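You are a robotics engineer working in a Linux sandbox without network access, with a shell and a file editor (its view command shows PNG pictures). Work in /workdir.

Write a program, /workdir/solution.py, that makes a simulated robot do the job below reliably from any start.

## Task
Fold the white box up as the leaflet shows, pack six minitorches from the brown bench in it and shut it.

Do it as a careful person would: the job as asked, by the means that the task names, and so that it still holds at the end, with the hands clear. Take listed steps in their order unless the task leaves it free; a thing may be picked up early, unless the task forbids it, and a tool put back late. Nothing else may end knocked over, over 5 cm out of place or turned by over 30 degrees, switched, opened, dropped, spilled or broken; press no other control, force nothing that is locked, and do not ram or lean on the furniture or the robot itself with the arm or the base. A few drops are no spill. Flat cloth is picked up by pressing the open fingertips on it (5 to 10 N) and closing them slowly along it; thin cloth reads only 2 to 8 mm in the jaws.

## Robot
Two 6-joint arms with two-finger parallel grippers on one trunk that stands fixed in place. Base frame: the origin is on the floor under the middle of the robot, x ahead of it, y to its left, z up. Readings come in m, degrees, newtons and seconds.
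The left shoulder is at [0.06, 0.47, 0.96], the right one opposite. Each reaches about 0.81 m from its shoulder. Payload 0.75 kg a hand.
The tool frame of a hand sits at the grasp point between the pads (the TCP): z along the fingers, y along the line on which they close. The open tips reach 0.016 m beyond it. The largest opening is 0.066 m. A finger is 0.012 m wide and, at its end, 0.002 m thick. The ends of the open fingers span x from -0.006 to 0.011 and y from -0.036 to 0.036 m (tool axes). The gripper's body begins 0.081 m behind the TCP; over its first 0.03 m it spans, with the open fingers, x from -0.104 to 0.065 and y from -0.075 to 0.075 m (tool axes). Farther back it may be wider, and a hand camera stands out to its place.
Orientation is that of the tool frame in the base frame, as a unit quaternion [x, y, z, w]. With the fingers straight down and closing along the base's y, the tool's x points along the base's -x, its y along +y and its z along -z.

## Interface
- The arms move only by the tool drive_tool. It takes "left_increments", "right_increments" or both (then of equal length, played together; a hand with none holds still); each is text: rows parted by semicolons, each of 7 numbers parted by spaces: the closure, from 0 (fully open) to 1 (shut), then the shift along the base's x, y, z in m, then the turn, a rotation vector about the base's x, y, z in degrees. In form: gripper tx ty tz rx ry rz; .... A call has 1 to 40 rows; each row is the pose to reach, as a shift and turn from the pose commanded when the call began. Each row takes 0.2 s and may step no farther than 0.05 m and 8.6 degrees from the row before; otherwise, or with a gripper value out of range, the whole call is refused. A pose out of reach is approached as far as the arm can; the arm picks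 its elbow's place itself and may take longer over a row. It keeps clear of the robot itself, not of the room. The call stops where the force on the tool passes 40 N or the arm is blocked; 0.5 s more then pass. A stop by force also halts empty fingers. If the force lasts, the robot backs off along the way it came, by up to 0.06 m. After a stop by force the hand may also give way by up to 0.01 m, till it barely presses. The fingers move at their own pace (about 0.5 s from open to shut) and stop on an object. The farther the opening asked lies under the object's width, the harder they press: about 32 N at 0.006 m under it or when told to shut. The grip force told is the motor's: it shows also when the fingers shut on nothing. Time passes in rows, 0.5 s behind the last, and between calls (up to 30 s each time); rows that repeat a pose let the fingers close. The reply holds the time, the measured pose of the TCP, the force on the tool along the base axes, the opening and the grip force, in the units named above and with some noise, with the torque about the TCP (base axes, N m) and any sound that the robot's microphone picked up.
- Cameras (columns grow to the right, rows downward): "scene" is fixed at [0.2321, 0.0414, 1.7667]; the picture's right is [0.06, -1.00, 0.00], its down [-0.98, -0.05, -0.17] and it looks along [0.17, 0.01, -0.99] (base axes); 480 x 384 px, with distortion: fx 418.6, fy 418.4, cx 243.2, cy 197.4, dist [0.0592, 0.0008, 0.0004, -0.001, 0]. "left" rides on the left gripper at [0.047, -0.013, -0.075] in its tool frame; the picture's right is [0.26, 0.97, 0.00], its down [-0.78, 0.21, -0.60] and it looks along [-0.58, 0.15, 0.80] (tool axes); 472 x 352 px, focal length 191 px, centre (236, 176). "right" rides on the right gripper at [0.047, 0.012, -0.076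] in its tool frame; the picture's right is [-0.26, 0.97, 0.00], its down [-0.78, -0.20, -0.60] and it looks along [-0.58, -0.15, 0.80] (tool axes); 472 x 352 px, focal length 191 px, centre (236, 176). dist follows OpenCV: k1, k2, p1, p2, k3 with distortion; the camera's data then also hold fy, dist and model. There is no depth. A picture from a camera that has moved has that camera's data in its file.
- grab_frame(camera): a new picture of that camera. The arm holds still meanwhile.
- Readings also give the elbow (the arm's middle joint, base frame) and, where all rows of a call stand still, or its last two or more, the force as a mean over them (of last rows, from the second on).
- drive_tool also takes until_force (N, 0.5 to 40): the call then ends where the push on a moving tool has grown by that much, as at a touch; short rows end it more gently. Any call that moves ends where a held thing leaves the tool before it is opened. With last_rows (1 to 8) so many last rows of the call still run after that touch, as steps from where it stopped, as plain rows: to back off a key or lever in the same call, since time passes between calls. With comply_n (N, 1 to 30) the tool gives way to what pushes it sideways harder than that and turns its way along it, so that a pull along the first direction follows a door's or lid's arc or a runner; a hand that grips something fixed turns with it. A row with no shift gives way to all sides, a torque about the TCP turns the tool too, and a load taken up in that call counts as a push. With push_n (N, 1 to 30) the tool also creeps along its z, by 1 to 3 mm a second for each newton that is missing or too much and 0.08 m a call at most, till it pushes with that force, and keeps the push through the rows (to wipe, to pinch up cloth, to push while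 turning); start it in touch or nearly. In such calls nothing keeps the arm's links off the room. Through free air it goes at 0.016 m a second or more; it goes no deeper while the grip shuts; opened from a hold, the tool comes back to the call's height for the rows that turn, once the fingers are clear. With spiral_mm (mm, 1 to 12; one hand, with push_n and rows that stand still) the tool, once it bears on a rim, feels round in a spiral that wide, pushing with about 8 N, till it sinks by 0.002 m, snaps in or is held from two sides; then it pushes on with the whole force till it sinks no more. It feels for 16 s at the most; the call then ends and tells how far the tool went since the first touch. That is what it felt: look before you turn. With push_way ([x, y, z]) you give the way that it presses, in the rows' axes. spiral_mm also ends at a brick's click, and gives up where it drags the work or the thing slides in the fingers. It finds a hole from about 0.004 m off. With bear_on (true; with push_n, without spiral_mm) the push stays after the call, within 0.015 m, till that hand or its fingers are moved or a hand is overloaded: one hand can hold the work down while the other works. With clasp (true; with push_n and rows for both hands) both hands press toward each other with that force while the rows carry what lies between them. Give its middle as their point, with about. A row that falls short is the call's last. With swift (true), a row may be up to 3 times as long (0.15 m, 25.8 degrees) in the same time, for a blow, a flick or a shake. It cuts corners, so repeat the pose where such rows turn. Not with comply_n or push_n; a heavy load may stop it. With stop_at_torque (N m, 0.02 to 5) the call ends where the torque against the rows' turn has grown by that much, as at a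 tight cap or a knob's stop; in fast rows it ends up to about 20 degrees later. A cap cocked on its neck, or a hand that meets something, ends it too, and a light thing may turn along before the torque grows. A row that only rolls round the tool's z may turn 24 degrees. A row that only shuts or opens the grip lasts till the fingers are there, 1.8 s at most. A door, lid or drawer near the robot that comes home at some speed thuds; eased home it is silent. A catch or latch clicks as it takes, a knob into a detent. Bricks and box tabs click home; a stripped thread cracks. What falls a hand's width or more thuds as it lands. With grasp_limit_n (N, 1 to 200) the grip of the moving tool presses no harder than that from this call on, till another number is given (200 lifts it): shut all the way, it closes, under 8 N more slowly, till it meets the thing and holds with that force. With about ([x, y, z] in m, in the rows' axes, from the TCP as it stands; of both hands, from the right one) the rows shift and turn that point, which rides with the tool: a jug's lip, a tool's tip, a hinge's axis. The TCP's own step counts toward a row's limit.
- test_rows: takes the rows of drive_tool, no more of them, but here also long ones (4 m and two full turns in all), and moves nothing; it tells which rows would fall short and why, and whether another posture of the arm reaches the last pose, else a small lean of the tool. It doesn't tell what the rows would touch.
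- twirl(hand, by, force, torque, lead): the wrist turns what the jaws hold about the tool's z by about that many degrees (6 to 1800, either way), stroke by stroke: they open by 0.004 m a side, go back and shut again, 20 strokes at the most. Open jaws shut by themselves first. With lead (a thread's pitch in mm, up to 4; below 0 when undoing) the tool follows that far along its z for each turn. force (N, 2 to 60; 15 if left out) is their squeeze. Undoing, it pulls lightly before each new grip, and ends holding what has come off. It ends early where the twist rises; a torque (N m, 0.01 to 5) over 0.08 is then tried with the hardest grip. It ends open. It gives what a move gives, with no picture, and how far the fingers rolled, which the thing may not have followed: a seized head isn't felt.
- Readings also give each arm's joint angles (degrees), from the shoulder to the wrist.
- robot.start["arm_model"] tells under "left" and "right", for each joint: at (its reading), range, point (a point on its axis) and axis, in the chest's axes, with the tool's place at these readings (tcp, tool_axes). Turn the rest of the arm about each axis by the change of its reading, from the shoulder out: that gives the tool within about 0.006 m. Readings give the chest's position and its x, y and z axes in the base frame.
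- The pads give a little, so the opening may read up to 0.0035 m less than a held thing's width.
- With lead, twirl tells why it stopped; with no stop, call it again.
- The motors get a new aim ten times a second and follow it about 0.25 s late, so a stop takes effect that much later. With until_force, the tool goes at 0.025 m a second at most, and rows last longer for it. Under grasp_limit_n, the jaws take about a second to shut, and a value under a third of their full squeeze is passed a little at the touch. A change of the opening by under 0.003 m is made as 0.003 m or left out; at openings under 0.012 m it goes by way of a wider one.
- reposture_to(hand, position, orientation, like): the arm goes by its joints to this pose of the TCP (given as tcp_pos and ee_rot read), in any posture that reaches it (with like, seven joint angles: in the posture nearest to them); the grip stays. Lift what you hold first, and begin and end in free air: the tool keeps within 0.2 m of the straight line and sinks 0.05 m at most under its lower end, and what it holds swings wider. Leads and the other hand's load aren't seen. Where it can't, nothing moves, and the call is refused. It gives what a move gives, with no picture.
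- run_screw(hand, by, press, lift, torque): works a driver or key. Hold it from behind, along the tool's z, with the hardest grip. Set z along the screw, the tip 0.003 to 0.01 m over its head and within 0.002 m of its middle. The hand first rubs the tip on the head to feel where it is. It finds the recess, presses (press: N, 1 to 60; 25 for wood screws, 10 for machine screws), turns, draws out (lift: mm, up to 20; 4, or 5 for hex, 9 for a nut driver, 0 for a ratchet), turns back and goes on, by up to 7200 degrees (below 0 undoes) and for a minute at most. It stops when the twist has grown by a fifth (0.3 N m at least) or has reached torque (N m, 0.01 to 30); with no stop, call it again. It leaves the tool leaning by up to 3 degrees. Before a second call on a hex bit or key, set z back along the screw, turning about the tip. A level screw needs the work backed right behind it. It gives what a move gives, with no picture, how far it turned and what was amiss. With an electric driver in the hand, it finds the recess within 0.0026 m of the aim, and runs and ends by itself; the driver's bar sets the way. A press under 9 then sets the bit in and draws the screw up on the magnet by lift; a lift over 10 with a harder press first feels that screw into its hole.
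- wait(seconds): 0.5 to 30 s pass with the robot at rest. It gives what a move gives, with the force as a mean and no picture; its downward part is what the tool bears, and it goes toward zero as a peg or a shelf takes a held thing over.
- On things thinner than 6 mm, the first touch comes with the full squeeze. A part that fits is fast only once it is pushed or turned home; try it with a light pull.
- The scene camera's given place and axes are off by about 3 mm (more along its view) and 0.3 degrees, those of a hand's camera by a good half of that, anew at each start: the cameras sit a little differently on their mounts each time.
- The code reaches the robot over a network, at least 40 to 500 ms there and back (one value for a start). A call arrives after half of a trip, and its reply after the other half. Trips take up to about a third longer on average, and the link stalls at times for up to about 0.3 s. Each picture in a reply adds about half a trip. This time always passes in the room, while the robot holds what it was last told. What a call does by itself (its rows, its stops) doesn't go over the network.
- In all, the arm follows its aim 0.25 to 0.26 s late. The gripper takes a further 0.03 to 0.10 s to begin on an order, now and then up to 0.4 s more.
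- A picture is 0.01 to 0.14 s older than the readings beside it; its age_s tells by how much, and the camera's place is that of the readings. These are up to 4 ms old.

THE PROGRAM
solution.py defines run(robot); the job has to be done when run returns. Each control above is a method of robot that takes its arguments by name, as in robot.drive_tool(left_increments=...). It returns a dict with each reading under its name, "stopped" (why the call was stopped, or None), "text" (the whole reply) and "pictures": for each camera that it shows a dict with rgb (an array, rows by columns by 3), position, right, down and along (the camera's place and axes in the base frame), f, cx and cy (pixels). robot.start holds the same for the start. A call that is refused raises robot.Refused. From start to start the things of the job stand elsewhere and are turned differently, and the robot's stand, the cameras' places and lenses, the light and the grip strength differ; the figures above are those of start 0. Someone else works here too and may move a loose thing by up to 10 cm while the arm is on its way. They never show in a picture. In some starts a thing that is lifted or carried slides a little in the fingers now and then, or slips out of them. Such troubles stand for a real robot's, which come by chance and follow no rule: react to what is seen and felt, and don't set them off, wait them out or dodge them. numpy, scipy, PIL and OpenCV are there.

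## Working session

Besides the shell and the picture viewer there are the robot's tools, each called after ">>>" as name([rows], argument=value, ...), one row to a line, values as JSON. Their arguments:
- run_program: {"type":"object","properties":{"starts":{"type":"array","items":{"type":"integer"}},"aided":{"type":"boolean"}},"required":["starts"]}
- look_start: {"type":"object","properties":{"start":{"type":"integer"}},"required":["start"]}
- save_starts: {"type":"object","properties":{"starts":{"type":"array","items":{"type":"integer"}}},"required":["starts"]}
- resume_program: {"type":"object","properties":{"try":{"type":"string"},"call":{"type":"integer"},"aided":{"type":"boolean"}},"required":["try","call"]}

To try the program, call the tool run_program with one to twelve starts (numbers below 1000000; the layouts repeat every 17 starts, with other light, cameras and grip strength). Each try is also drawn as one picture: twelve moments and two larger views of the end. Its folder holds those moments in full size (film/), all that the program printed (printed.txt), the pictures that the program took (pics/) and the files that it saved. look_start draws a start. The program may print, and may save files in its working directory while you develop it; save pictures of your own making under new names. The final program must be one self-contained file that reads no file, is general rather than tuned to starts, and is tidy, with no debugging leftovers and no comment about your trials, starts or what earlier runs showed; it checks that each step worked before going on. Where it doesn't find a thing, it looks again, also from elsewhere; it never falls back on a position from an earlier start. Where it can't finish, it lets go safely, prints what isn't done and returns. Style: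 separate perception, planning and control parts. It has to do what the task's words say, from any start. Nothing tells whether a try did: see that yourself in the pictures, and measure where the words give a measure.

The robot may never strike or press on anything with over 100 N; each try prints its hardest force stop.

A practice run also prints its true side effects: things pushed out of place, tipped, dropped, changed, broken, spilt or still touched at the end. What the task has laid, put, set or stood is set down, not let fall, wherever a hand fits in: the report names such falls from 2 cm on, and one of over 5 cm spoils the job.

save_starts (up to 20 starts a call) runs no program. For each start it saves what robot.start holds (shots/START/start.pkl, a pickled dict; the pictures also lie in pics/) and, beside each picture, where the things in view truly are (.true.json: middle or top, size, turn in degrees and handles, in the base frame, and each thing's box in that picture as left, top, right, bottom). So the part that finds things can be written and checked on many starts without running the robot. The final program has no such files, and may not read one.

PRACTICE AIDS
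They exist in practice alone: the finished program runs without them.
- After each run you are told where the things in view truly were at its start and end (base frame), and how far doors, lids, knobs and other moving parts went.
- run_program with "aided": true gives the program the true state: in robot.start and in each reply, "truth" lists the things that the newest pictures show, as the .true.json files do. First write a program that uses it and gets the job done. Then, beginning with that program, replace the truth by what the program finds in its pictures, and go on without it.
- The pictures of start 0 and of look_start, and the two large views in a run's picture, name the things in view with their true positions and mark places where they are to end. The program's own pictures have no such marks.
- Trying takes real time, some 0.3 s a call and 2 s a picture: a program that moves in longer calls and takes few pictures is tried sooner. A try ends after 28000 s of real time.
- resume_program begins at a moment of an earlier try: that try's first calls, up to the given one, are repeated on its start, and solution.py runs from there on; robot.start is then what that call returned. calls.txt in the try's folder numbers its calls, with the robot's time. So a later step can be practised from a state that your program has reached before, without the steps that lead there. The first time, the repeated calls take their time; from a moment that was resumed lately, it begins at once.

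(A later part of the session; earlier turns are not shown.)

```bash
cd /workdir && cat src/e_job.py | sed -n 420,800p
```

```text
    def take_front(self):
        """Take the rolled wall with the right hand; gives that grip, by the box's pose."""
        self.belief.expect({name: 89.7 for name in (*self.ROLLED, *SIDES, "near front ear", "far front ear")}, 0.01)
        self.bring_box(ROLL_PLACE)
        option = choose(self.belief, "right", list(itertools.product((-10, -40), (-10, -20, -30), (1, -1))),
                        lambda option: [front_grip(self.box(), *option)], self.obstacles("right"),
                        lambda option: -option[1] / 60 - option[0] / 100)

        def grip(box, **how):
            return front_grip(box, *option, **how)

        def way():
            box = self.box()
            return [drawn_back(grip(box), 75, 34), drawn_back(grip(box), 0, 34, 12), grip(box, gap=0, dwell=3)]

        self.grasp("right", self.approach("right", way), "front wall", 6, 12)
        return grip

    def raise_lid(self):
        """Tip the box to get a finger under the flap, and swing the back wall up by it."""
        rig, front = self.rig, self.take_front()
        box = self.box()

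        def way(option):
            def at(*angles, **how):
                return under_flap(box, *option, *angles, **how)
            return [at(0, along=348, height=130), at(0, along=348, height=12), at(0, height=12, step=10),
                    *[at(back) for back in (12, 25, 40, 55, 70, 85)], at(91, 10), at(91, 18, dwell=12), at(85, 10), at(70, 8), at(52, 8)]

        stations = way(choose(self.belief, "left", list(itertools.product((0, -12, 12), (1, -1))), way, self.obstacles("left"),
                              lambda option: abs(option[0]) / 30))
        self.fly("left", stations[0])
        self.belief.suspect({"back": 38, "lid": 7}, {"back": 0, "lid": 0}, {"back": 20, "lid": 4})
        rig.go("right", front(tipped(box, 14, "front"), push=2 * DOWN, step=10))
        self.tell("tipped")  #dev
        self.check_grip("right", "front wall", 6, 12)
        rig.go("left", *stations[1:3])
        rig.move(left=stations[3:4], right=[front(box, push=2 * DOWN, step=10), front(box, push=8 * DOWN)])
        rig.go("left", *stations[4:-3])
        self.tell("up")  #dev
        rig.go("left", *stations[-3:], drawn_back(stations[-1], 70))
        self.release("right")

    def bend(self, name, grip, options, cost, most):
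        """Turn the box so that a wing or the flap is within reach, take that by its edge and overbend it.

        An option is (the box's turn, the hand's tilt, its flip); grip(box, angles, tilt, flip) gives the station that holds.
        """
        rig, belief, front = self.rig, self.belief, self.take_front()
        rest = belief.angles()

        def place(option):
            return ROLL_PLACE @ pose(R=turn(UP, option[0]))

        def way(option):
            def at(degrees, **how):
                return grip(place(option), {**rest, name: degrees}, *option[1:], **how)

            now = rest[name]
            return [drawn_back(at(now), 55, 60), drawn_back(at(now), 20), at(now, step=15), at(now, gap=14), at(now, gap=0, dwell=3),
                    *[at(degrees) for degrees in range(int(now) + 20, most, 20)], at(most, dwell=15),
                    *[at(share * most) for share in (0.85, 0.7, 0.55)]]

        option = choose(belief, "left", options, way, lambda option: rim_points(unfold(rest, place(option)), ("flap",)), cost)
        goal = place(option)
        rig.go("right", front(self.box()), front(goal, step=15), front(goal, push=8 * DOWN))
        belief.place_box(goal, 4 * MM)
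        stations = way(option)
        self.fly("left", stations[0])
        rig.go("left", stations[1])
        rig.settle("left")
        self.grasp("left", stations[2:5], name)
        belief.suspect(*[{name: share * most} for share in (0.55, 0.36, 0.18, 0)])
        rig.go("left", *stations[5:-3])
        self.tell("bent")  #dev
        self.check_grip("left", name)
        rig.go("left", *stations[-3:])
        self.release("left", 24, 60)
        belief.expect({name: 0.55 * most}, 3)
        for other, sigma in (("back", 3), ("lid", 3), ("flap", 7)):
            belief.expect({other: belief.angle(other)}, sigma)
        rig.go("right", front(goal), front(ROLL_PLACE, step=15))
        belief.place_box(ROLL_PLACE, 4 * MM)
        self.release("right")

    def fold_wing(self, name):
        turns = (3, 7) if name == "far wing" else (-11, -14, -17, -20)
        self.bend(name, functools.partial(wing_grip, name), list(itertools.product(turns, (24, 29), (1, -1))),
                  lambda option: abs(option[0]) / 10 + abs(option[1] - 29) / 10, 163)

    def fold_flap(self):
        self.bend("flap", flap_grip, list(itertools.product((0,), (0, 10, 20), (1, -1))), lambda option: option[1] / 40, 125)


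class Packing(Skills):
    """Moves the torches: out of the way of the folding, and into the box."""

    def __init__(self, rig):
        super().__init__(rig)
        self.laid = []

    def is_inside(self, torch):
        return (np.abs(carry(inverse(self.box()), torch[:3, 3])[:2]) < [0.1, 0.083]).all()

    def torches_in(self, view):
        found = find_torches(view, self.belief.camera(view))
        return [(T, whole) for T, whole in found if np.linalg.norm(T[:2, 3] - [0.4, 0]) < 0.5]

    def loose_torches(self, count):
        """The torches on the bench, from one lookout after another till so many show whole."""
        best = []
        for lookout in TORCH_LOOKOUTS:
            found = [(T, whole) for T, whole in self.torches_in(self.view_from(*lookout)) if not self.is_inside(T)]
            best = max(best, found, key=lambda found: sum(1 + whole for _, whole in found))
            if sum(whole for _, whole in best) >= count:
                break
        return [T for T, _ in best]

    def packed_torches(self):
        view = self.view_from(*OVER_BOX)
        if not self.belief.follow(view):
            self.survey()
        return [pose([0, 0, CARD]) @ T for T, _ in self.torches_in(view) if self.is_inside(T)]

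    def pick(self, side, torch, hold, lean):
        """Grip a torch; gives where it lay, or None if the hand is empty and clear again."""
        rig = self.rig
        hover = torch_grip(torch, *hold, lean, HOVER, gap=66)
        self.fly(side, hover)
        near = [(not whole, k, T) for k, (T, whole) in enumerate(self.torches_in(rig.picture(side))) if is_near(T, torch, 0.025, 20)]
        if not near:
            print("! not seen")  #dev
            return None
        seen = lying(*min(near)[2][:2, 3], heading(min(near)[2]), torch[2, 3])
        torch = min((seen, seen @ HALF_TURN), key=lambda T: angle_between(T, torch))
        rig.go(side, torch_grip(torch, *hold, lean, 24, gap=44))
        rig.settle(side, within=1.5 * MM)
        rig.go(side, torch_grip(torch, *hold, lean, step=10), torch_grip(torch, *hold, lean, gap=0, dwell=1), grasp_limit_n=200)
        self.tell("gripped %s %s %s" % (hold, lean, min(near)[0]))  #dev
        if 0.014 < rig.arms[side].gap < 0.034:
            return torch
        rig.go(side, torch_grip(torch, *hold, lean, gap=44), hover)
        return None

    def lay(self, side, target, hold, lean):
        rig, gap = self.rig, self.rig.arms[side].gap / MM + 9
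        rig.settle(side, within=1.5 * MM)
        rig.go(side, torch_grip(target, *hold, lean, 8, step=15), torch_grip(target, *hold, lean, -1, step=4, dwell=1),
               torch_grip(target, *hold, lean, -1, gap=gap, dwell=2))
        self.tell("laid")  #dev
        rig.go(side, torch_grip(target, *hold, lean, HOVER + 15, step=15))

    def transfer(self, side, torch, plan):
        """Take up a torch and lay it on its target; where the way is barred, it is put back."""
        rig, (hold, lean, target, last_lean), box = self.rig, plan, self.box()
        torch = self.pick(side, torch, hold, lean)
        if torch is None:
            return
        self.laid = [T for T in self.laid if not is_near(box @ T, torch, 0.02, 90)]
        height = 27 if self.is_inside(target) == self.is_inside(torch) else 64
        try:
            rig.go(side, torch_grip(torch, *hold, lean, height, step=15), torch_grip(target, *hold, last_lean, height, step=25), unbroken=True)
            self.tell("carried")  #dev
            if rig.arms[side].gap < 0.012:
                rig.go(side, drawn_back(Station(rig.tool(side)), 60))
                return
            if height > 50:
                self.sight(side)
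                target = self.box() @ inverse(box) @ target
            rig.go(side, torch_grip(target, *hold, last_lean, height))
        except rig.troubles:
            if rig.arms[side].gap > 0.012:
                rig.go(side, torch_grip(torch, *hold, lean, height, step=25))
                self.lay(side, torch, hold, lean)
            raise
        self.lay(side, target, hold, last_lean)
        if self.is_inside(target):
            self.laid.append(inverse(self.box()) @ target)

    def move(self, torch, targets, points):
        """Try to lay a torch on the best of some targets; gives False if neither hand has a way to."""
        for side in HANDS if any(map(self.is_inside, targets)) else HANDS[::-1]:
            plan = plan_transfer(self.belief, side, torch, targets, points)
            if plan:
                self.fly(other_hand(side), PARK[other_hand(side)])
                self.transfer(side, torch, plan)
                return True
        return False

    def points_without(self, torch, torches):
        return np.vstack([rim_points(self.belief.frames()), torch_points([T for T in torches if T is not torch])])

    def in_the_way(self, torches):
        """The torches that lie where the box is folded."""
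        return [T for T in torches if (carry(T, TORCH.corners)[:, :2] * [-1, 1] > [-0.5, ROLL_PLACE[1, 3] - 0.126]).all(1).any()]

    def make_room(self):
        for _ in range(TORCHES + TRIES):
            torches = self.loose_torches(TORCHES)
            if not self.in_the_way(torches):
                return
            torch = self.in_the_way(torches)[0]
            points = self.points_without(torch, torches)
            spots = free_spots(np.arange(0.31, 0.58, 0.02), np.arange(-0.06, -0.21, -0.02), points)
            spots.sort(key=lambda T: np.linalg.norm((T - torch)[:2, 3]))
            if not self.move(torch, spots[:24:2], points):
                raise Trouble("a torch lies in the way and cannot be put aside")
        raise Trouble("a torch still lies in the way")

    def pack_one(self, torch, place, points):
        """Take a torch to a place in the box or, if no one hand reaches both, to the bench's middle; gives False if there is no way."""
        if self.move(torch, [place], points):
            return True
        spots = free_spots((0.37, 0.33, 0.41, 0.3), (-0.02, -0.05, 0.0, -0.08), points)
        relays = (T for T in spots if not is_near(T, torch, 0.02, 20) and plan_transfer(self.belief, "left", T, [place], points))
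        return self.move(torch, list(itertools.islice(relays, 8)), points)

    def pack(self):
        """Fill the places from the back; a torch that lies askew in the box, or has fallen into it, is laid again."""
        relays = 0
        for _ in range(4 * TORCHES):
            self.bring_box(ROLL_PLACE)
            packed = self.packed_torches()
            places = [self.box() @ place for place in PLACES]
            askew = [T for T in packed if not any(is_near(T, self.box() @ spot, 0.011, 14) for spot in self.laid) and relays < TORCHES]
            loose = self.loose_torches(TORCHES - len(packed)) if len(packed) < TORCHES else []
            print("torches", [tuple(np.round([*carry(inverse(self.box()), T[:3, 3])[:2] * 1000, (np.degrees(heading(inverse(self.box()) @ T)) + 90) % 180 - 90]).astype(int).tolist()) for T in packed + loose])  #dev
            for torch in askew + sorted(loose, key=lambda T: np.linalg.norm((T - places[0])[:2, 3])):
                taken = torch_points([T for T in packed if T is not torch])
                free = [place for place in places if is_free(place, taken, [0.038, 0.017])]
                free = free or sorted(places, key=lambda place: -min(np.linalg.norm((T - place)[:2, 3]) for T in packed if T is not torch))
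                if self.pack_one(torch, free[0], self.points_without(torch, packed + loose)):
                    relays += self.is_inside(torch)
                    break
            else:
                if len(packed) >= TORCHES:
                    return
                raise Trouble("%d torches are packed, and no other is seen within reach" % len(packed))
        raise Trouble("the torches do not all stay in the box")


class Shutting(Skills):
    """The last step of the leaflet."""

    SHUT = {"back": 88, "lid": 92}
    AJAR = [{"back": 50, "lid": 45}, {"back": 52, "lid": 58}, {"back": 45, "lid": 25}, {"back": 31, "lid": 2}, {"back": 86, "lid": 82}]

    def slope(self):
        """By how many degrees the lid stands off level."""
        return 180 - self.belief.angle("back") - self.belief.angle("lid")

    def is_shut(self):
        return abs(self.belief.angle("back") - 90) < 8 and abs(self.slope()) < 4.5

    def lay_lid_over(self):
        """While the right hand keeps the box in place, the left brings the lid half down and stays behind the back wall."""
        rig, belief = self.rig, self.belief

        def hook(flip):
            box = self.box()
            return [horn(box, flip, -60, 30, 40), horn(box, flip, -15, 8, 40), horn(box, flip, 8, 6, 40, step=8),
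                    horn(box, flip, 8, 0, 20, push=4 * DOWN, step=4, dwell=2)]

        def push(flip):
            box = self.box()
            if belief.angle("lid") < 20:
                under = on_lid(box, flip, belief.angle("back"), belief.angle("lid"), 145, 24)
                way = [shifted(under, [0, 55, 10]), under,
                       *[on_lid(box, flip, *at, step=12) for at in ((68, 11, 120), (88, 15, 110), (90, 30, 80), (90, 45, 54))],
                       behind_lid(box, flip, 16, 44, 42, 66)]
            else:
                way = [behind_lid(box, flip, 60, 34, 42, 0), behind_lid(box, flip, 5, 36, 42, 0, step=8),
                       behind_lid(box, flip, 5, 40, 42, 64)]
            return [shifted(way[0], [0, 15, 40], 0), *way, behind_lid(box, flip, 4, 40, 40, 64, step=4, push=2 * DOWN, dwell=2)]

        right = max((1, -1), key=lambda flip: room_along(belief.chains["right"], hook(flip)))
        left = max((1, -1), key=lambda flip: room_along(belief.chains["left"], push(flip)))
        self.fly("left", push(left)[0])
        rig.go("right", *self.approach("right", lambda: hook(right)))
        self.tell("horn")  #dev
        along = self.box()[:3, 1]
        belief.shift_box(along * np.clip(rig.error("right") @ along, -4 * MM, 4 * MM))
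        box, stations = self.box(), push(left)
        belief.suspect(*self.AJAR, self.SHUT)
        rig.go("left", *stations[:-1])
        self.tell("up")  #dev
        rig.go("right", horn(box, right, 8, 0, 30), horn(box, right, -45, 5, 30, step=12), horn(box, right, -70, 50, 64))
        rig.go("left", stations[-1])
        self.tell("behind")  #dev
        return left, right

    def tuck_flap(self):
        """The right hand takes the lid's edge between two fingertips and bends the flap in behind the inner wall."""
        if self.belief.angle("lid") < 20:
            self.bring_box(ROLL_PLACE)
        rig, (left, flip) = self.rig, self.lay_lid_over()
        box = self.box()
        along, first = box[:3, 1], near_edge(box, flip, 45, 30, 64, step=15)
        rig.go("right", shifted(first, [0, -45, 35]), first,
               *[near_edge(box, flip, lid, lean, 64, step=8) for lid, lean in ((55, 26), (65, 22), (73, 19))])
        self.tell("low")  #dev
        rig.go("right", round_edge(box, flip, 73, 69, 22, step=5), round_edge(box, flip, 74, 90, 22, step=4, push=1.5 * along))
        for beyond in (6, 12, 18):
            there = box @ pose([0, beyond * MM, 0])
            rig.go("right", round_edge(there, flip, 74, 112, 21, step=4, push=3 * along, dwell=2))
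            self.tell("pushed")  #dev
            rig.go("right", round_edge(there, flip, 80, 112, 17, step=4, push=3 * along + DOWN, dwell=2))
            self.tell("in")  #dev
            if rig.error("right")[2] < 5.5 * MM:
                break
        else:
            raise Trouble("the flap does not go in")
        rig.go("right", near_edge(box, flip, 80, 20, 28, step=4, push=DOWN), near_edge(box, flip, 81, 12, 52, step=4, push=DOWN, dwell=1))
        return flip

    def shut(self):
        """Press the lid down; the height at which the fingertip comes to rest tells whether it is home."""
        rig = self.rig
        if self.slope() > 15:
            flip = self.tuck_flap()
        else:
            flip = max((1, -1), key=lambda flip: room_along(self.belief.chains["right"], [near_edge(self.box(), flip, 90, 12, 52)]))
            self.fly("right", near_edge(self.box(), flip, 75, 12, 52, 14, 20))
        box = self.box()
        rig.go("right", near_edge(box, flip, 90, 12, 52, 14, step=3), near_edge(box, flip, 90, 12, 52, 14, push=5 * DOWN, dwell=4))
        self.tell("pressed")  #dev
        if rig.error("right")[2] < 2 * MM:
            self.belief.suspect(self.SHUT, *self.AJAR[:-1])
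        else:
            self.belief.suspect(*self.AJAR[::-1])
        if rig.tool("left")[2, 3] < BENCH + 0.15:
            rig.go("left", shifted(Station(rig.aimed("left")), [0, 26, 30]), shifted(Station(rig.aimed("left")), [0, 106, 90]))
        rig.go("right", near_edge(box, flip, 90, 12, 52, 14), near_edge(box, flip, 90, 12, 52, 14, 40, step=3),
               shifted(near_edge(box, flip, 90, 30, 66), [0, -70, 60]))
        self.belief.loosen_box(4 * MM)
        for lookout in (OVER_BOX, BEFORE_BOX):
            self.belief.follow(self.view_from(*lookout))


def steps_of(rig):
    """The steps of the job in their order: what it is, how it is done, and how it shows to be done."""
    folding, packing, shutting = Folding(rig), Packing(rig), Shutting(rig)

    def folded(name, least):
        return lambda: rig.belief.angle(name) > least

    make_room = ("make room for the box", packing.make_room, lambda: True)
    return [make_room, ("fold up the side walls", folding.fold_sides, lambda: not folding.flat_sides()),
            *[("fold in the " + name, functools.partial(folding.fold_ear, name), folded(name, 60))
              for name in ("far back ear", "far front ear", "near back ear", "near front ear")],
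            make_room, ("fold up the front wall", folding.raise_front, folded("front", 27)),
            ("roll the inner wall in", folding.roll_front, folding.is_rolled),
            ("raise the back wall and the lid", folding.raise_lid, folded("back", 27)),
            *[("fold in the " + name, functools.partial(folding.fold_wing, name), folded(name, 78)) for name in ("far wing", "near wing")],
            ("fold in the flap", folding.fold_flap, folded("flap", 55)),
            ("pack six torches", packing.pack, lambda: True), ("shut the box", shutting.shut, shutting.is_shut)]


def run(robot):
    rig = Rig(robot)
    skills, steps = Skills(rig), steps_of(rig)
    try:
        skills.begin()
        while steps:
            skills.carry_out(*steps[0])
            del steps[0]
        print("The box is folded, packed and shut.")
    except rig.troubles as trouble:
        print("Giving up: %s. Not done: %s." % (trouble, "; ".join(step[0] for step in steps)))
        skills.back_off()
    for side in HANDS:
        try:
            skills.fly(side, PARK[side])
        except rig.troubles as trouble:
            print("The %s hand is not parked: %s." % (side, trouble))
```

```bash
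cd /workdir && cat src/b_see.py
```

```text
# ======================================================================================
# Perception
# ======================================================================================

def _mount(sign):
    R = np.array([[0.2564 * sign, -0.7755, -0.5769], [0.9666, 0.2057 * sign, 0.153 * sign], [0.0, -0.5968, 0.8023]])
    return pose([0.047, -0.0128 * sign, -0.0752], Rotation.from_matrix(R).as_matrix())


GOOD_FIT = 0.6
HEAD_START = 0.07
SURPRISE = 45.0
CREEP = np.radians(1.2)
MOUNT = {"left": _mount(1), "right": _mount(-1)}


class View:
    """A picture, with its camera's lens and told place, and the joint readings and openings at that time."""

    def __init__(self, name, data, q=None, gaps=None):
        self.name, self.q, self.gaps = name, q, gaps
        self.rgb = np.asarray(data["rgb"], np.float32)
        R = np.column_stack([data["right"], data["down"], data["along"]])
        self.told = pose(data["position"], Rotation.from_matrix(R).as_matrix())
        self.focal = np.array([data["f"], data.get("fy", data["f"])])
        self.centre = np.array([data["cx"], data["cy"]])
        self.dist = np.asarray(data.get("dist", np.zeros(5)), float)

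    def _distort(self, xy):
        k1, k2, p1, p2, k3 = self.dist
        x, y = xy[..., 0], xy[..., 1]
        r = x * x + y * y
        s = 1 + r * (k1 + r * (k2 + r * k3))
        return np.stack([x * s + 2 * p1 * x * y + p2 * (r + 2 * x * x),
                         y * s + p1 * (r + 2 * y * y) + 2 * p2 * x * y], -1)

    def pixels(self, camera, points):
        local = carry(inverse(camera), points)
        xy = local[..., :2] / np.maximum(local[..., 2:], 1e-3)
        return (self._distort(np.clip(xy, -3, 3)) if self.dist.any() else xy) * self.focal + self.centre

    def rays(self, camera, pixels):
        seen = (pixels - self.centre) / self.focal
        xy = seen.copy()
        for _ in range(4 if self.dist.any() else 0):
            xy += seen - self._distort(xy)
        return np.concatenate([xy, np.ones_like(xy[..., :1])], -1) @ camera[:3, :3].T

    def holds(self, pixels, margin=3):
        return ((pixels > margin) & (pixels < np.array(self.rgb.shape[1::-1]) - margin)).all(-1)

    def colours(self, pixels):
        at = [pixels[..., 1] - 0.5, pixels[..., 0] - 0.5]
        return np.stack([map_coordinates(self.rgb[..., c], at, order=1, cval=np.nan) for c in range(3)], -1)

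    def steps(self, pixels, normals, radius, level, allowed):
        """Along each normal, the offset of the best fall of a level; NaN where there is none.

        allowed(inner, outer) rates the colours on the two sides of a fall.
        """
        offsets = np.arange(-radius - 2.5, radius + 2.6, 0.5)
        colours = self.colours(pixels[:, None] + normals[:, None] * offsets[:, None])
        values = level(colours)
        fall = (values[:, 3:-7] - values[:, 7:-3]) * allowed(colours[:, :-10], colours[:, 10:])
        fall = np.nan_to_num(fall) * (1 - 0.4 * (offsets[5:-5] / radius) ** 2)
        best = fall.argmax(1)
        rows = np.arange(len(best))
        profile = values[rows[:, None], best[:, None] + np.arange(11)]
        drop = profile[:, :1] - profile[:, -1:]
        share = np.clip((profile - profile[:, -1:]) / np.where(np.abs(drop) < 1, 1, drop), -0.2, 1.2)
        found = offsets[best] + 0.5 * (share.sum(1) - 0.5)
        good = (fall[rows, best] > 14) & (best > 0) & (best < fall.shape[1] - 1)
        return np.where(good, found, np.nan)


def robust_fit(misfit, x, information, centre, scale, sigma, rounds=4):
    """Gauss-Newton steps on misfits with outliers, under a Gaussian prior; gives x and what the data told."""
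    for _ in range(rounds):
        r = misfit(x)
        J = np.column_stack([(misfit(x + 1e-5 * e) - r) / 1e-5 for e in np.eye(len(x))])
        weight = 1 / (1 + (r / scale) ** 2) / sigma ** 2
        told = J.T @ (J * weight[:, None])
        x = x - np.linalg.solve(told + information, J.T @ (weight * r) + information @ (x - centre))
    return x, told


# Edges of an open finger in the tool's frame: the two ends, and a point on the solid side.
FINGER_EDGES = np.array([[[-2.9, 33.55, 15.3], [-25.9, 39.8, -49.65], [4, 37, -20]],
                         [[7.65, 37.9, 14.6], [18.35, 58.4, -36.3], [4, 37, -20]],
                         [[7.9, 41.05, -55.35], [18.4, 41.3, -55.2], [15, 41, -65]],
                         [[12.9, 40.4, -46.5], [18.5, 41.35, -52.45], [25, 40, -45]],
                         [[1.0, 33.35, 16.9], [5.5, 33.45, 17.1], [3, 33, 0]]]) * MM


def find_mount(view):
    """How a hand's camera truly sits on the tool, from the edges of the open fingers in its picture."""
    shares = np.linspace(0.05, 0.95, 14)[:, None]
    edges = np.concatenate([FINGER_EDGES, FINGER_EDGES * [1, -1, 1]])
    points = np.concatenate([a + shares * (b - a) for a, b, _ in edges])
    information = np.diag(1 / np.array([1.5 * MM] * 3 + [0.0025] * 3) ** 2)
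    x = np.zeros(6)
    for radius in (14, 8, 4, 3):
        camera = MOUNT[view.name] @ nudge(x)
        a, b, solid = np.moveaxis(view.pixels(camera, edges), 1, 0)
        normals = (b - a)[:, ::-1] * [1, -1] / np.linalg.norm(b - a, axis=1)[:, None]
        normals = np.repeat(normals * np.sign((normals * (solid - a)).sum(1))[:, None], len(shares), 0)
        pixels = view.pixels(camera, points)
        found = view.steps(pixels, normals, radius, lambda c: c.max(-1),
                           lambda inner, outer: (outer.max(-1) < 70) & (inner.max(-1) > outer.max(-1) + 30))
        good = np.isfinite(found)
        seen = pixels[good] + normals[good] * found[good, None]
        x, _ = robust_fit(
            lambda x: ((view.pixels(MOUNT[view.name] @ nudge(x), points[good]) - seen) * normals[good]).sum(1),
            x, information, np.zeros(6), radius / 6, 1.0)
    return MOUNT[view.name] @ nudge(x)


def first_hits(bodies, origin, rays):
    """For each ray, the index of the first of the placed solids that it meets (-1: none), and how far off."""
    depths = []
    for solid, frame in bodies:
        depths.append(solid.hit(carry(inverse(frame), origin), rays @ frame[:3, :3]))
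    depths = np.array(depths)
    nearest = depths.min(0)
    return np.where(np.isfinite(nearest), depths.argmin(0), -1), nearest


def box_outline(view, camera, frames, screens):
    """Points where a white face of the box ends, against the background or against its own brown cut edge.

    Gives their panels' indices, their places on the flat blank, their pixels, the outward normals there, and by how many
    pixels each may be off.
    """
    names, eye = list(PANELS), camera[:3, 3]
    owner = np.concatenate([np.full(len(PANELS[n].rim), k) for k, n in enumerate(names)])
    flat = np.concatenate([PANELS[n].rim for n in names])
    points = np.concatenate([carry(frames[n], PANELS[n].rim) for n in names])
    along = np.concatenate([PANELS[n].rim_along @ frames[n][:3, :3].T for n in names])
    pixels = view.pixels(camera, points)
    depth = carry(inverse(camera), points)[:, 2]
    tangents = view.pixels(camera, points + along * MM) - pixels
    length = np.linalg.norm(tangents, axis=1)
    keep = view.holds(pixels) & (depth > 0.02) & (length > 0.25 * view.focal[0] * MM / np.maximum(depth, 0.02))
    owner, flat, pixels, depth, cut = owner[keep], flat[keep], pixels[keep], depth[keep], IS_CUT[keep]
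    normals = tangents[keep, ::-1] * [1, -1] / length[keep, None]
    bodies = [(PANELS[n].solid, frames[n]) for n in names] + screens
    placed = np.array([frame for _, frame in bodies])

    def meets(offset):
        rays = view.rays(camera, pixels + normals * offset)
        index, far = first_hits(bodies, eye, rays)
        inside = ((eye + rays * np.nan_to_num(far, posinf=0)[:, None] - placed[index, :3, 3]) * placed[index, :3, 2]).sum(1)
        return np.where(cut & (index < len(names)) & (np.abs(inside - CARD / 2) < CARD / 2 - 1e-6), -1, index)

    normals = normals * np.where(meets(0.05) == owner, -1, 1)[:, None]
    keep = (meets(-0.05) == owner) & (meets(0.05) < 0) & (meets(1.5) < 0) & (meets(3) < 0)
    inner = meets(-2.5)
    keep &= (inner >= 0) & (inner < len(names))
    return owner[keep], flat[keep], pixels[keep], normals[keep], np.hypot(0.9, view.focal[0] * 0.9 * MM / depth[keep])


def pallor(colours):
    """A level that is high on card, lit or shaded, and low on the browns of the bench and the cut edges."""
    return colours @ np.array([-1.25, 1, 1], np.float32)


def warmth(colours):
    return np.log(colours + 5) @ np.array([1, -0.5, -0.5], np.float32)


def card_ends(inner, outer):
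    """Whether the first colours are those of card, and the second brown or the bluish grey of the floor."""
    warmer = warmth(outer) - warmth(inner)
    brown = (warmer > 0.12) & (outer[..., 1] < 1.15 * outer[..., 0])
    floor = (outer[..., 2] / (outer[..., 1] + 1) > 1.09 * inner[..., 2] / (inner[..., 1] + 1)) & (outer[..., 1] < 0.8 * inner[..., 1])
    return (brown | floor) & (inner.min(-1) > 50) & (inner.max(-1) < 1.6 * inner.min(-1)) & (outer[..., 0] > 30)


def surfaces(view):
    """For each pixel: 1 where it is pale like card, -1 where it is brown like the bench, else 0."""
    rgb = cv2.GaussianBlur(view.rgb, (0, 0), 0.7) + 5
    warm, green, low = rgb[..., 0] / rgb[..., 2], rgb[..., 1] / np.sqrt(rgb[..., 0] * rgb[..., 2]), rgb.min(-1)
    white = np.percentile(low, 99.5)
    bright = (low > 0.7 * white) & (rgb.max(-1) < 252)
    if not bright.any():
        return np.zeros_like(low)
    warm, green = np.log(warm / np.median(warm[bright])), np.abs(np.log(green / np.median(green[bright])))
    card = (np.abs(warm) < 0.15) & (green < 0.08) & (low > 0.42 * white)
    bench = (warm > 0.22) & (warm < 0.95) & (green < 0.13) & (rgb[..., 0] > 0.16 * white)
    return card.astype(np.float32) - bench


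def find_box(view, camera, angles, near, yaws):
    """The pose at which the box's silhouette best parts card from bench."""
    cell, half = 4 * MM, 100
    xs, ys = near[0] + cell * np.arange(-half - 70, half + 71), near[1] + cell * np.arange(-half - 90, half + 91)
    grid = np.stack([*np.meshgrid(xs, ys, indexing="ij"), np.full((len(xs), len(ys)), BENCH)], -1)
    pixels = view.pixels(camera, grid).astype(np.float32) - 0.5
    top = cv2.remap(surfaces(view), pixels[..., 0], pixels[..., 1], cv2.INTER_LINEAR)
    eye, found = camera[:3, 3], []
    for yaw in yaws:
        shape = np.zeros((2 * half + 1, 2 * half + 1), np.uint8)
        for name, frame in unfold(angles, lying(*near, yaw)).items():
            rays = carry(frame, PANELS[name].solid.corners) - eye
            spots = (eye + rays * (BENCH - eye[2]) / rays[:, 2:])[:, :2]
            cv2.fillConvexPoly(shape, cv2.convexHull(np.int32(16 * ((spots - near) / cell + half))[:, ::-1].copy()), 1, shift=4)
        band = np.ones((7, 7), np.uint8)
        inside, ring = shape - cv2.erode(shape, band), cv2.dilate(shape, band) - shape
        template = (0.15 * shape + inside - 1.3 * ring).astype(np.float32)
        scores = cv2.matchTemplate(top, template, cv2.TM_CCORR) / np.abs(template).sum()
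        i, j = np.unravel_index(scores.argmax(), scores.shape)
        found.append((scores[i, j], xs[i + half], ys[j + half], yaw))
    return lying(*max(found)[1:])


def find_torches(view, camera):
    """The poses of the torches in a picture, each with whether it shows whole; dark panels tell touching ones apart."""
    eye, middle = camera[:3, 3], BENCH + 10 * MM
    ways = np.array([[cos(a), sin(a)] for a in range(0, 360, 10)])

    def flatten(rays):
        return (eye + rays * (middle - eye[2]) / rays[:, 2:])[:, :2]

    def fit(spots):
        reach = (spots @ ways.T).max(0)

        def misfit(x):
            return ((flatten(carry(lying(*x[:3]), TORCH.corners) - eye) @ ways.T).max(0) + x[3] - reach) / MM

        centre, (length, width), degrees = cv2.minAreaRect(np.float32(spots / MM))
        x = np.array([*np.array(centre) * MM, np.radians(degrees + 90 * (length < width)), 0])
        for scale in (4, 1.5):
            x, _ = robust_fit(misfit, x, np.diag([1, 1, 1, 1 / (0.3 * MM) ** 2]), x * [1, 1, 1, 0], scale, 1.0)
        return lying(*x[:3]), np.sqrt(np.mean(misfit(x) ** 2)) < 3

    def spots_of(mask):
        rays = view.rays(camera, (np.argwhere(mask)[:, ::-1] + 0.5) / 2)
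        return flatten(rays[rays[:, 2] < -0.15])

    def area(spots):
        return cv2.contourArea(cv2.convexHull(np.float32(spots / MM))) if len(spots) > 30 else 0

    def parts(mask):
        count, labels = cv2.connectedComponents(np.uint8(mask))
        return [labels == k for k in range(1, count) if (labels == k).sum() > 60]

    def off_panel(spots, panel):
        centre, sides, degrees = cv2.minAreaRect(np.float32(panel / MM))
        along = (spots / MM - centre) @ _about_z(np.radians(degrees + 90 * (sides[0] < sides[1])))[:2, :2]
        return (np.abs(along) / [38, 15]).max(1)

    rgb = cv2.resize(view.rgb, None, fx=2, fy=2, interpolation=cv2.INTER_LINEAR) + 8
    found = []
    for green in parts(rgb[..., 1] > 1.45 * np.maximum(rgb[..., 0], rgb[..., 2])):
        spots = spots_of(green)
        groups = [spots]
        if area(spots) > 3600:
            hull = cv2.fillConvexPoly(np.zeros(green.shape, np.uint8), cv2.convexHull(np.int32(np.argwhere(green)[:, ::-1])), 1)
            dark = np.uint8((hull > 0) & (rgb[..., 1] < 0.45 * np.median(rgb[green, 1])) & (rgb[..., 2] > 0.85 * rgb[..., 0]))
            panels = [p for p in map(spots_of, parts(cv2.morphologyEx(dark, cv2.MORPH_OPEN, np.ones((3, 3))))) if area(p) > 250]
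            if len(panels) > 1:
                owner = np.argmin([off_panel(spots, panel) for panel in panels], 0)
                groups = [spots[owner == k] for k in range(len(panels))]
        found += [fit(group) for group in groups if area(group) > 400]
    return found


class Belief:
    """One Gaussian estimate of the box's pose and creases, the arms' errors and the scene camera's error."""

    def __init__(self, chains):
        self.chains = chains
        self.mounts = dict(MOUNT)
        spread = {"box": [0.02, 0.02, 0.1], "creases": [1e-4] * len(CREASES),
                  "scene": [3 * MM, 3 * MM, 6 * MM, 0.005, 0.005, 0.005]}
        for side in HANDS:
            spread[side + " stand"] = [4 * MM, 4 * MM, 0.5 * MM]
            spread[side + " joints"] = np.radians([0.7, 0.7, 0.7, 1.5, 2, 3.5])
            spread[side + " flex"] = np.radians([0.4, 0.6, 0.8, 0.8])
            spread[side + " hand"] = [0.5 * MM] * 3 + [0.002] * 3
            spread[side + " local"] = [0.6 * MM] * 3 + [0.002] * 3
        ends = np.cumsum([len(v) for v in spread.values()])
        self.at = {name: np.arange(end - len(v), end) for (name, v), end in zip(spread.items(), ends)}
        self.x = np.zeros(ends[-1])
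        self.cov = np.diag(np.concatenate(list(spread.values())) ** 2)
        self.seen_from = {side: None for side in HANDS}
        self.states = [{}]

    # ---- what is believed

    def box(self, x=None):
        return lying(*(self.x[self.at["box"]] if x is None else x))

    def angles(self):
        return dict(zip(CREASES, np.degrees(self.x[self.at["creases"]])))

    def angle(self, name):
        return self.angles()[name]

    def doubt(self, name):
        k = self.at["creases"][CREASES.index(name)]
        return np.degrees(np.sqrt(self.cov[k, k]))

    def frames(self):
        return unfold(self.angles(), self.box())

    def _hand_errors(self, side, q):
        """How the state bears on the error of a tool's pose, in the tool's own axes."""
        chain = self.chains[side]
        R = chain.tool(q)[:3, :3]
        J = np.kron(np.eye(2), R.T) @ chain.jacobian(q)
        H = np.zeros((6, len(self.x)))
        H[:3, self.at[side + " stand"]] = R.T
        H[:, self.at[side + " joints"]] = J
        H[:, self.at[side + " flex"]] = (J * chain.levers(q).sum(1))[:, 1:5]
        H[:, self.at[side + " hand"]] = np.eye(6)
        H[:, self.at[side + " local"]] = np.eye(6)
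        return H

    def tool(self, side, q):
        """Where the tool truly is when the joints read q."""
        return self.chains[side].tool(q) @ nudge(self._hand_errors(side, q) @ self.x)

    def joints(self, side, T):
        """What the joints must read for the tool to be truly at T; None if it is too far."""
        chain = self.chains[side]
        q = chain.joints(T)
        for _ in range(2):
            if q is not None:
                q = chain.joints(T @ inverse(nudge(self._hand_errors(side, q) @ self.x)))
        return q

    # ---- what changes it

    def _reset(self, k, value, sigma):
        self.cov[k, :] = self.cov[:, k] = 0
        self.x[k], self.cov[k, k] = value, sigma ** 2

    def place_box(self, T, sigma=0.01):
        for k, value, s in zip(self.at["box"], (*T[:2, 3], heading(T)), (sigma, sigma, sigma / 0.15)):
            self._reset(k, value, s)

    def shift_box(self, shift):
        self.x[self.at["box"][:2]] += shift[:2]

    def loosen_box(self, sigma):
        k = self.at["box"]
        self.cov[k, k] += np.array([sigma, sigma, sigma / 0.12]) ** 2

    def expect(self, angles, sigma):
        """Take these creases to stand at these angles, give or take sigma degrees."""
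        for name, degrees in angles.items():
            self._reset(self.at["creases"][CREASES.index(name)], np.radians(degrees), np.radians(sigma))
        self.states = [{}]

    def suspect(self, *states):
        """Take some creases to stand near one of these sets of angles, most likely the first, till a picture tells which."""
        self.expect(states[0], 10)
        self.states = states

    def _camera(self, view):
        """The camera's pose as a function of six error terms, and how the state bears on those."""
        if view.name == "scene":
            H = np.zeros((6, len(self.x)))
            H[:, self.at["scene"]] = np.eye(6)
            return (lambda e: view.told @ nudge(e)), H
        read = self.chains[view.name].tool(view.q[view.name])
        return (lambda e: read @ nudge(e) @ self.mounts[view.name]), self._hand_errors(view.name, view.q[view.name])

    def camera(self, view):
        place, H = self._camera(view)
        return place(H @ self.x)

    def _forget_local(self, side, q):
        if self.seen_from[side] is not None:
            keep = np.exp(-np.abs(q - self.seen_from[side]).sum() / 1.5)
            k = self.at[side + " local"]
            self.x[k] *= keep
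            self.cov[k, :] *= keep
            self.cov[:, k] *= keep
            self.cov[k, k] += (1 - keep ** 2) * np.array([0.6 * MM] * 3 + [0.002] * 3) ** 2
        self.seen_from[side] = q

    def screens(self, q, gaps):
        """The solids of both hands and forearms, where they are believed to be."""
        return [body for side in HANDS for body in arm_bodies(self.chains[side], q[side], self.tool(side, q[side]), gaps[side])]

    def _fit(self, view, place, screens, loose, centre, information):
        """Fit the camera's error, the box's pose and the loose creases to a picture.

        Gives the share of the outline that was found, the fitted values and what the picture told of them.
        """
        angles = self.angles()

        def frames_at(z):
            return unfold({**angles, **dict(zip(loose, np.degrees(z[9:])))}, self.box(z[6:9]))

        def misfit(z):
            T = np.array(list(frames_at(z).values()))[owner]
            points = np.einsum("nij,nj->ni", T[:, :3, :3], flat) + T[:, :3, 3]
            return ((view.pixels(place(z[:6]), points) - seen) * normals).sum(1) / blur

        z = centre
        for radius in (8, 5, 3, 3) if view.name == "scene" else (22, 13, 7, 4, 3):
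            camera = place(z[:6])
            owner, flat, pixels, normals, blur = box_outline(view, camera, frames_at(z), screens)
            found = view.steps(pixels, normals, radius, pallor, card_ends)
            seen = pixels + normals * np.nan_to_num(found)[:, None]
            good = np.isfinite(found) & (first_hits(screens, camera[:3, 3], view.rays(camera, seen - 3 * normals))[0] < 0)
            if good.sum() < 12:
                return 0.0, z, None
            within, beyond = view.colours(pixels - 2.5 * normals), view.colours(pixels + 3.5 * normals)
            card = np.nanmedian(within[good], 0)
            telling = good | card_ends(card, within) | (beyond > 0.72 * card).all(1) | card_ends(within, beyond)
            owner, flat, normals, seen, blur = owner[good], flat[good], normals[good], seen[good], blur[good]
            z, told = robust_fit(misfit, z, information, centre, radius / 6, 1.0, rounds=3)
        return (np.abs(misfit(z)) < 0.8).sum() / max(telling.sum(), len(good) / 3), z, told

    def observe(self, view):
        """Learn from the box's outline in a picture; gives False, and learns nothing, where it does not fit the belief."""
        if view.name != "scene":
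            self._forget_local(view.name, view.q[view.name])
        place, H = self._camera(view)
        loose = [name for name in CREASES if self.doubt(name) > 0.02]
        k = self.at["creases"][[CREASES.index(name) for name in loose]]
        self.cov[k, k] += CREEP ** 2
        H = np.vstack([H, np.eye(len(self.x))[np.r_[self.at["box"], k]]])
        spread = H @ self.cov @ H.T
        information, eye = np.linalg.inv(spread), self.camera(view)[:3, 3]
        screens = [(solid, frame) for solid, frame in self.screens(view.q, view.gaps) if solid.distance(carry(inverse(frame), eye)) > 0]
        fits = []
        for state in self.states:
            x = self.x.copy()
            x[self.at["creases"]] = np.radians(list({**self.angles(), **state}.values()))
            fits.append((*self._fit(view, place, screens, loose, H @ x, information), x))
        share, z, told, x = max(fits, key=lambda fit: fit[0] + HEAD_START * (fit is fits[0]))
        change = z - H @ x
        self.last = share, change @ information @ change, [round(float(f[0]), 2) for f in fits]  #dev
        if share < GOOD_FIT or change @ information @ change > SURPRISE:
            return False
        gain = self.cov @ H.T @ information
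        self.x, self.states = x + gain @ change, [{}]
        self.cov = self.cov - gain @ (spread - np.linalg.inv(told + information)) @ gain.T
        self.cov = (self.cov + self.cov.T) / 2
        return True

    def follow(self, view):
        """Learn from a picture, if need be taking the box to have moved a little."""
        if self.observe(view):
            return True
        self.loosen_box(0.02)
        return self.observe(view) and self.cov[self.at["box"][:2], self.at["box"][:2]].max() < (8 * MM) ** 2

    def search(self, view, most_turn):
        """Learn from a picture in which the box may be anywhere, turned by up to so many degrees."""
        known = self.box()
        yaws = heading(known) + np.radians(np.arange(-most_turn, most_turn + 1, 4))
        for state in self.states:
            self.place_box(find_box(view, self.camera(view), {**self.angles(), **state}, known[:2, 3], yaws), 0.02)
            if self.observe(view):
                return True
        self.place_box(known, 0.02)
        return False
```

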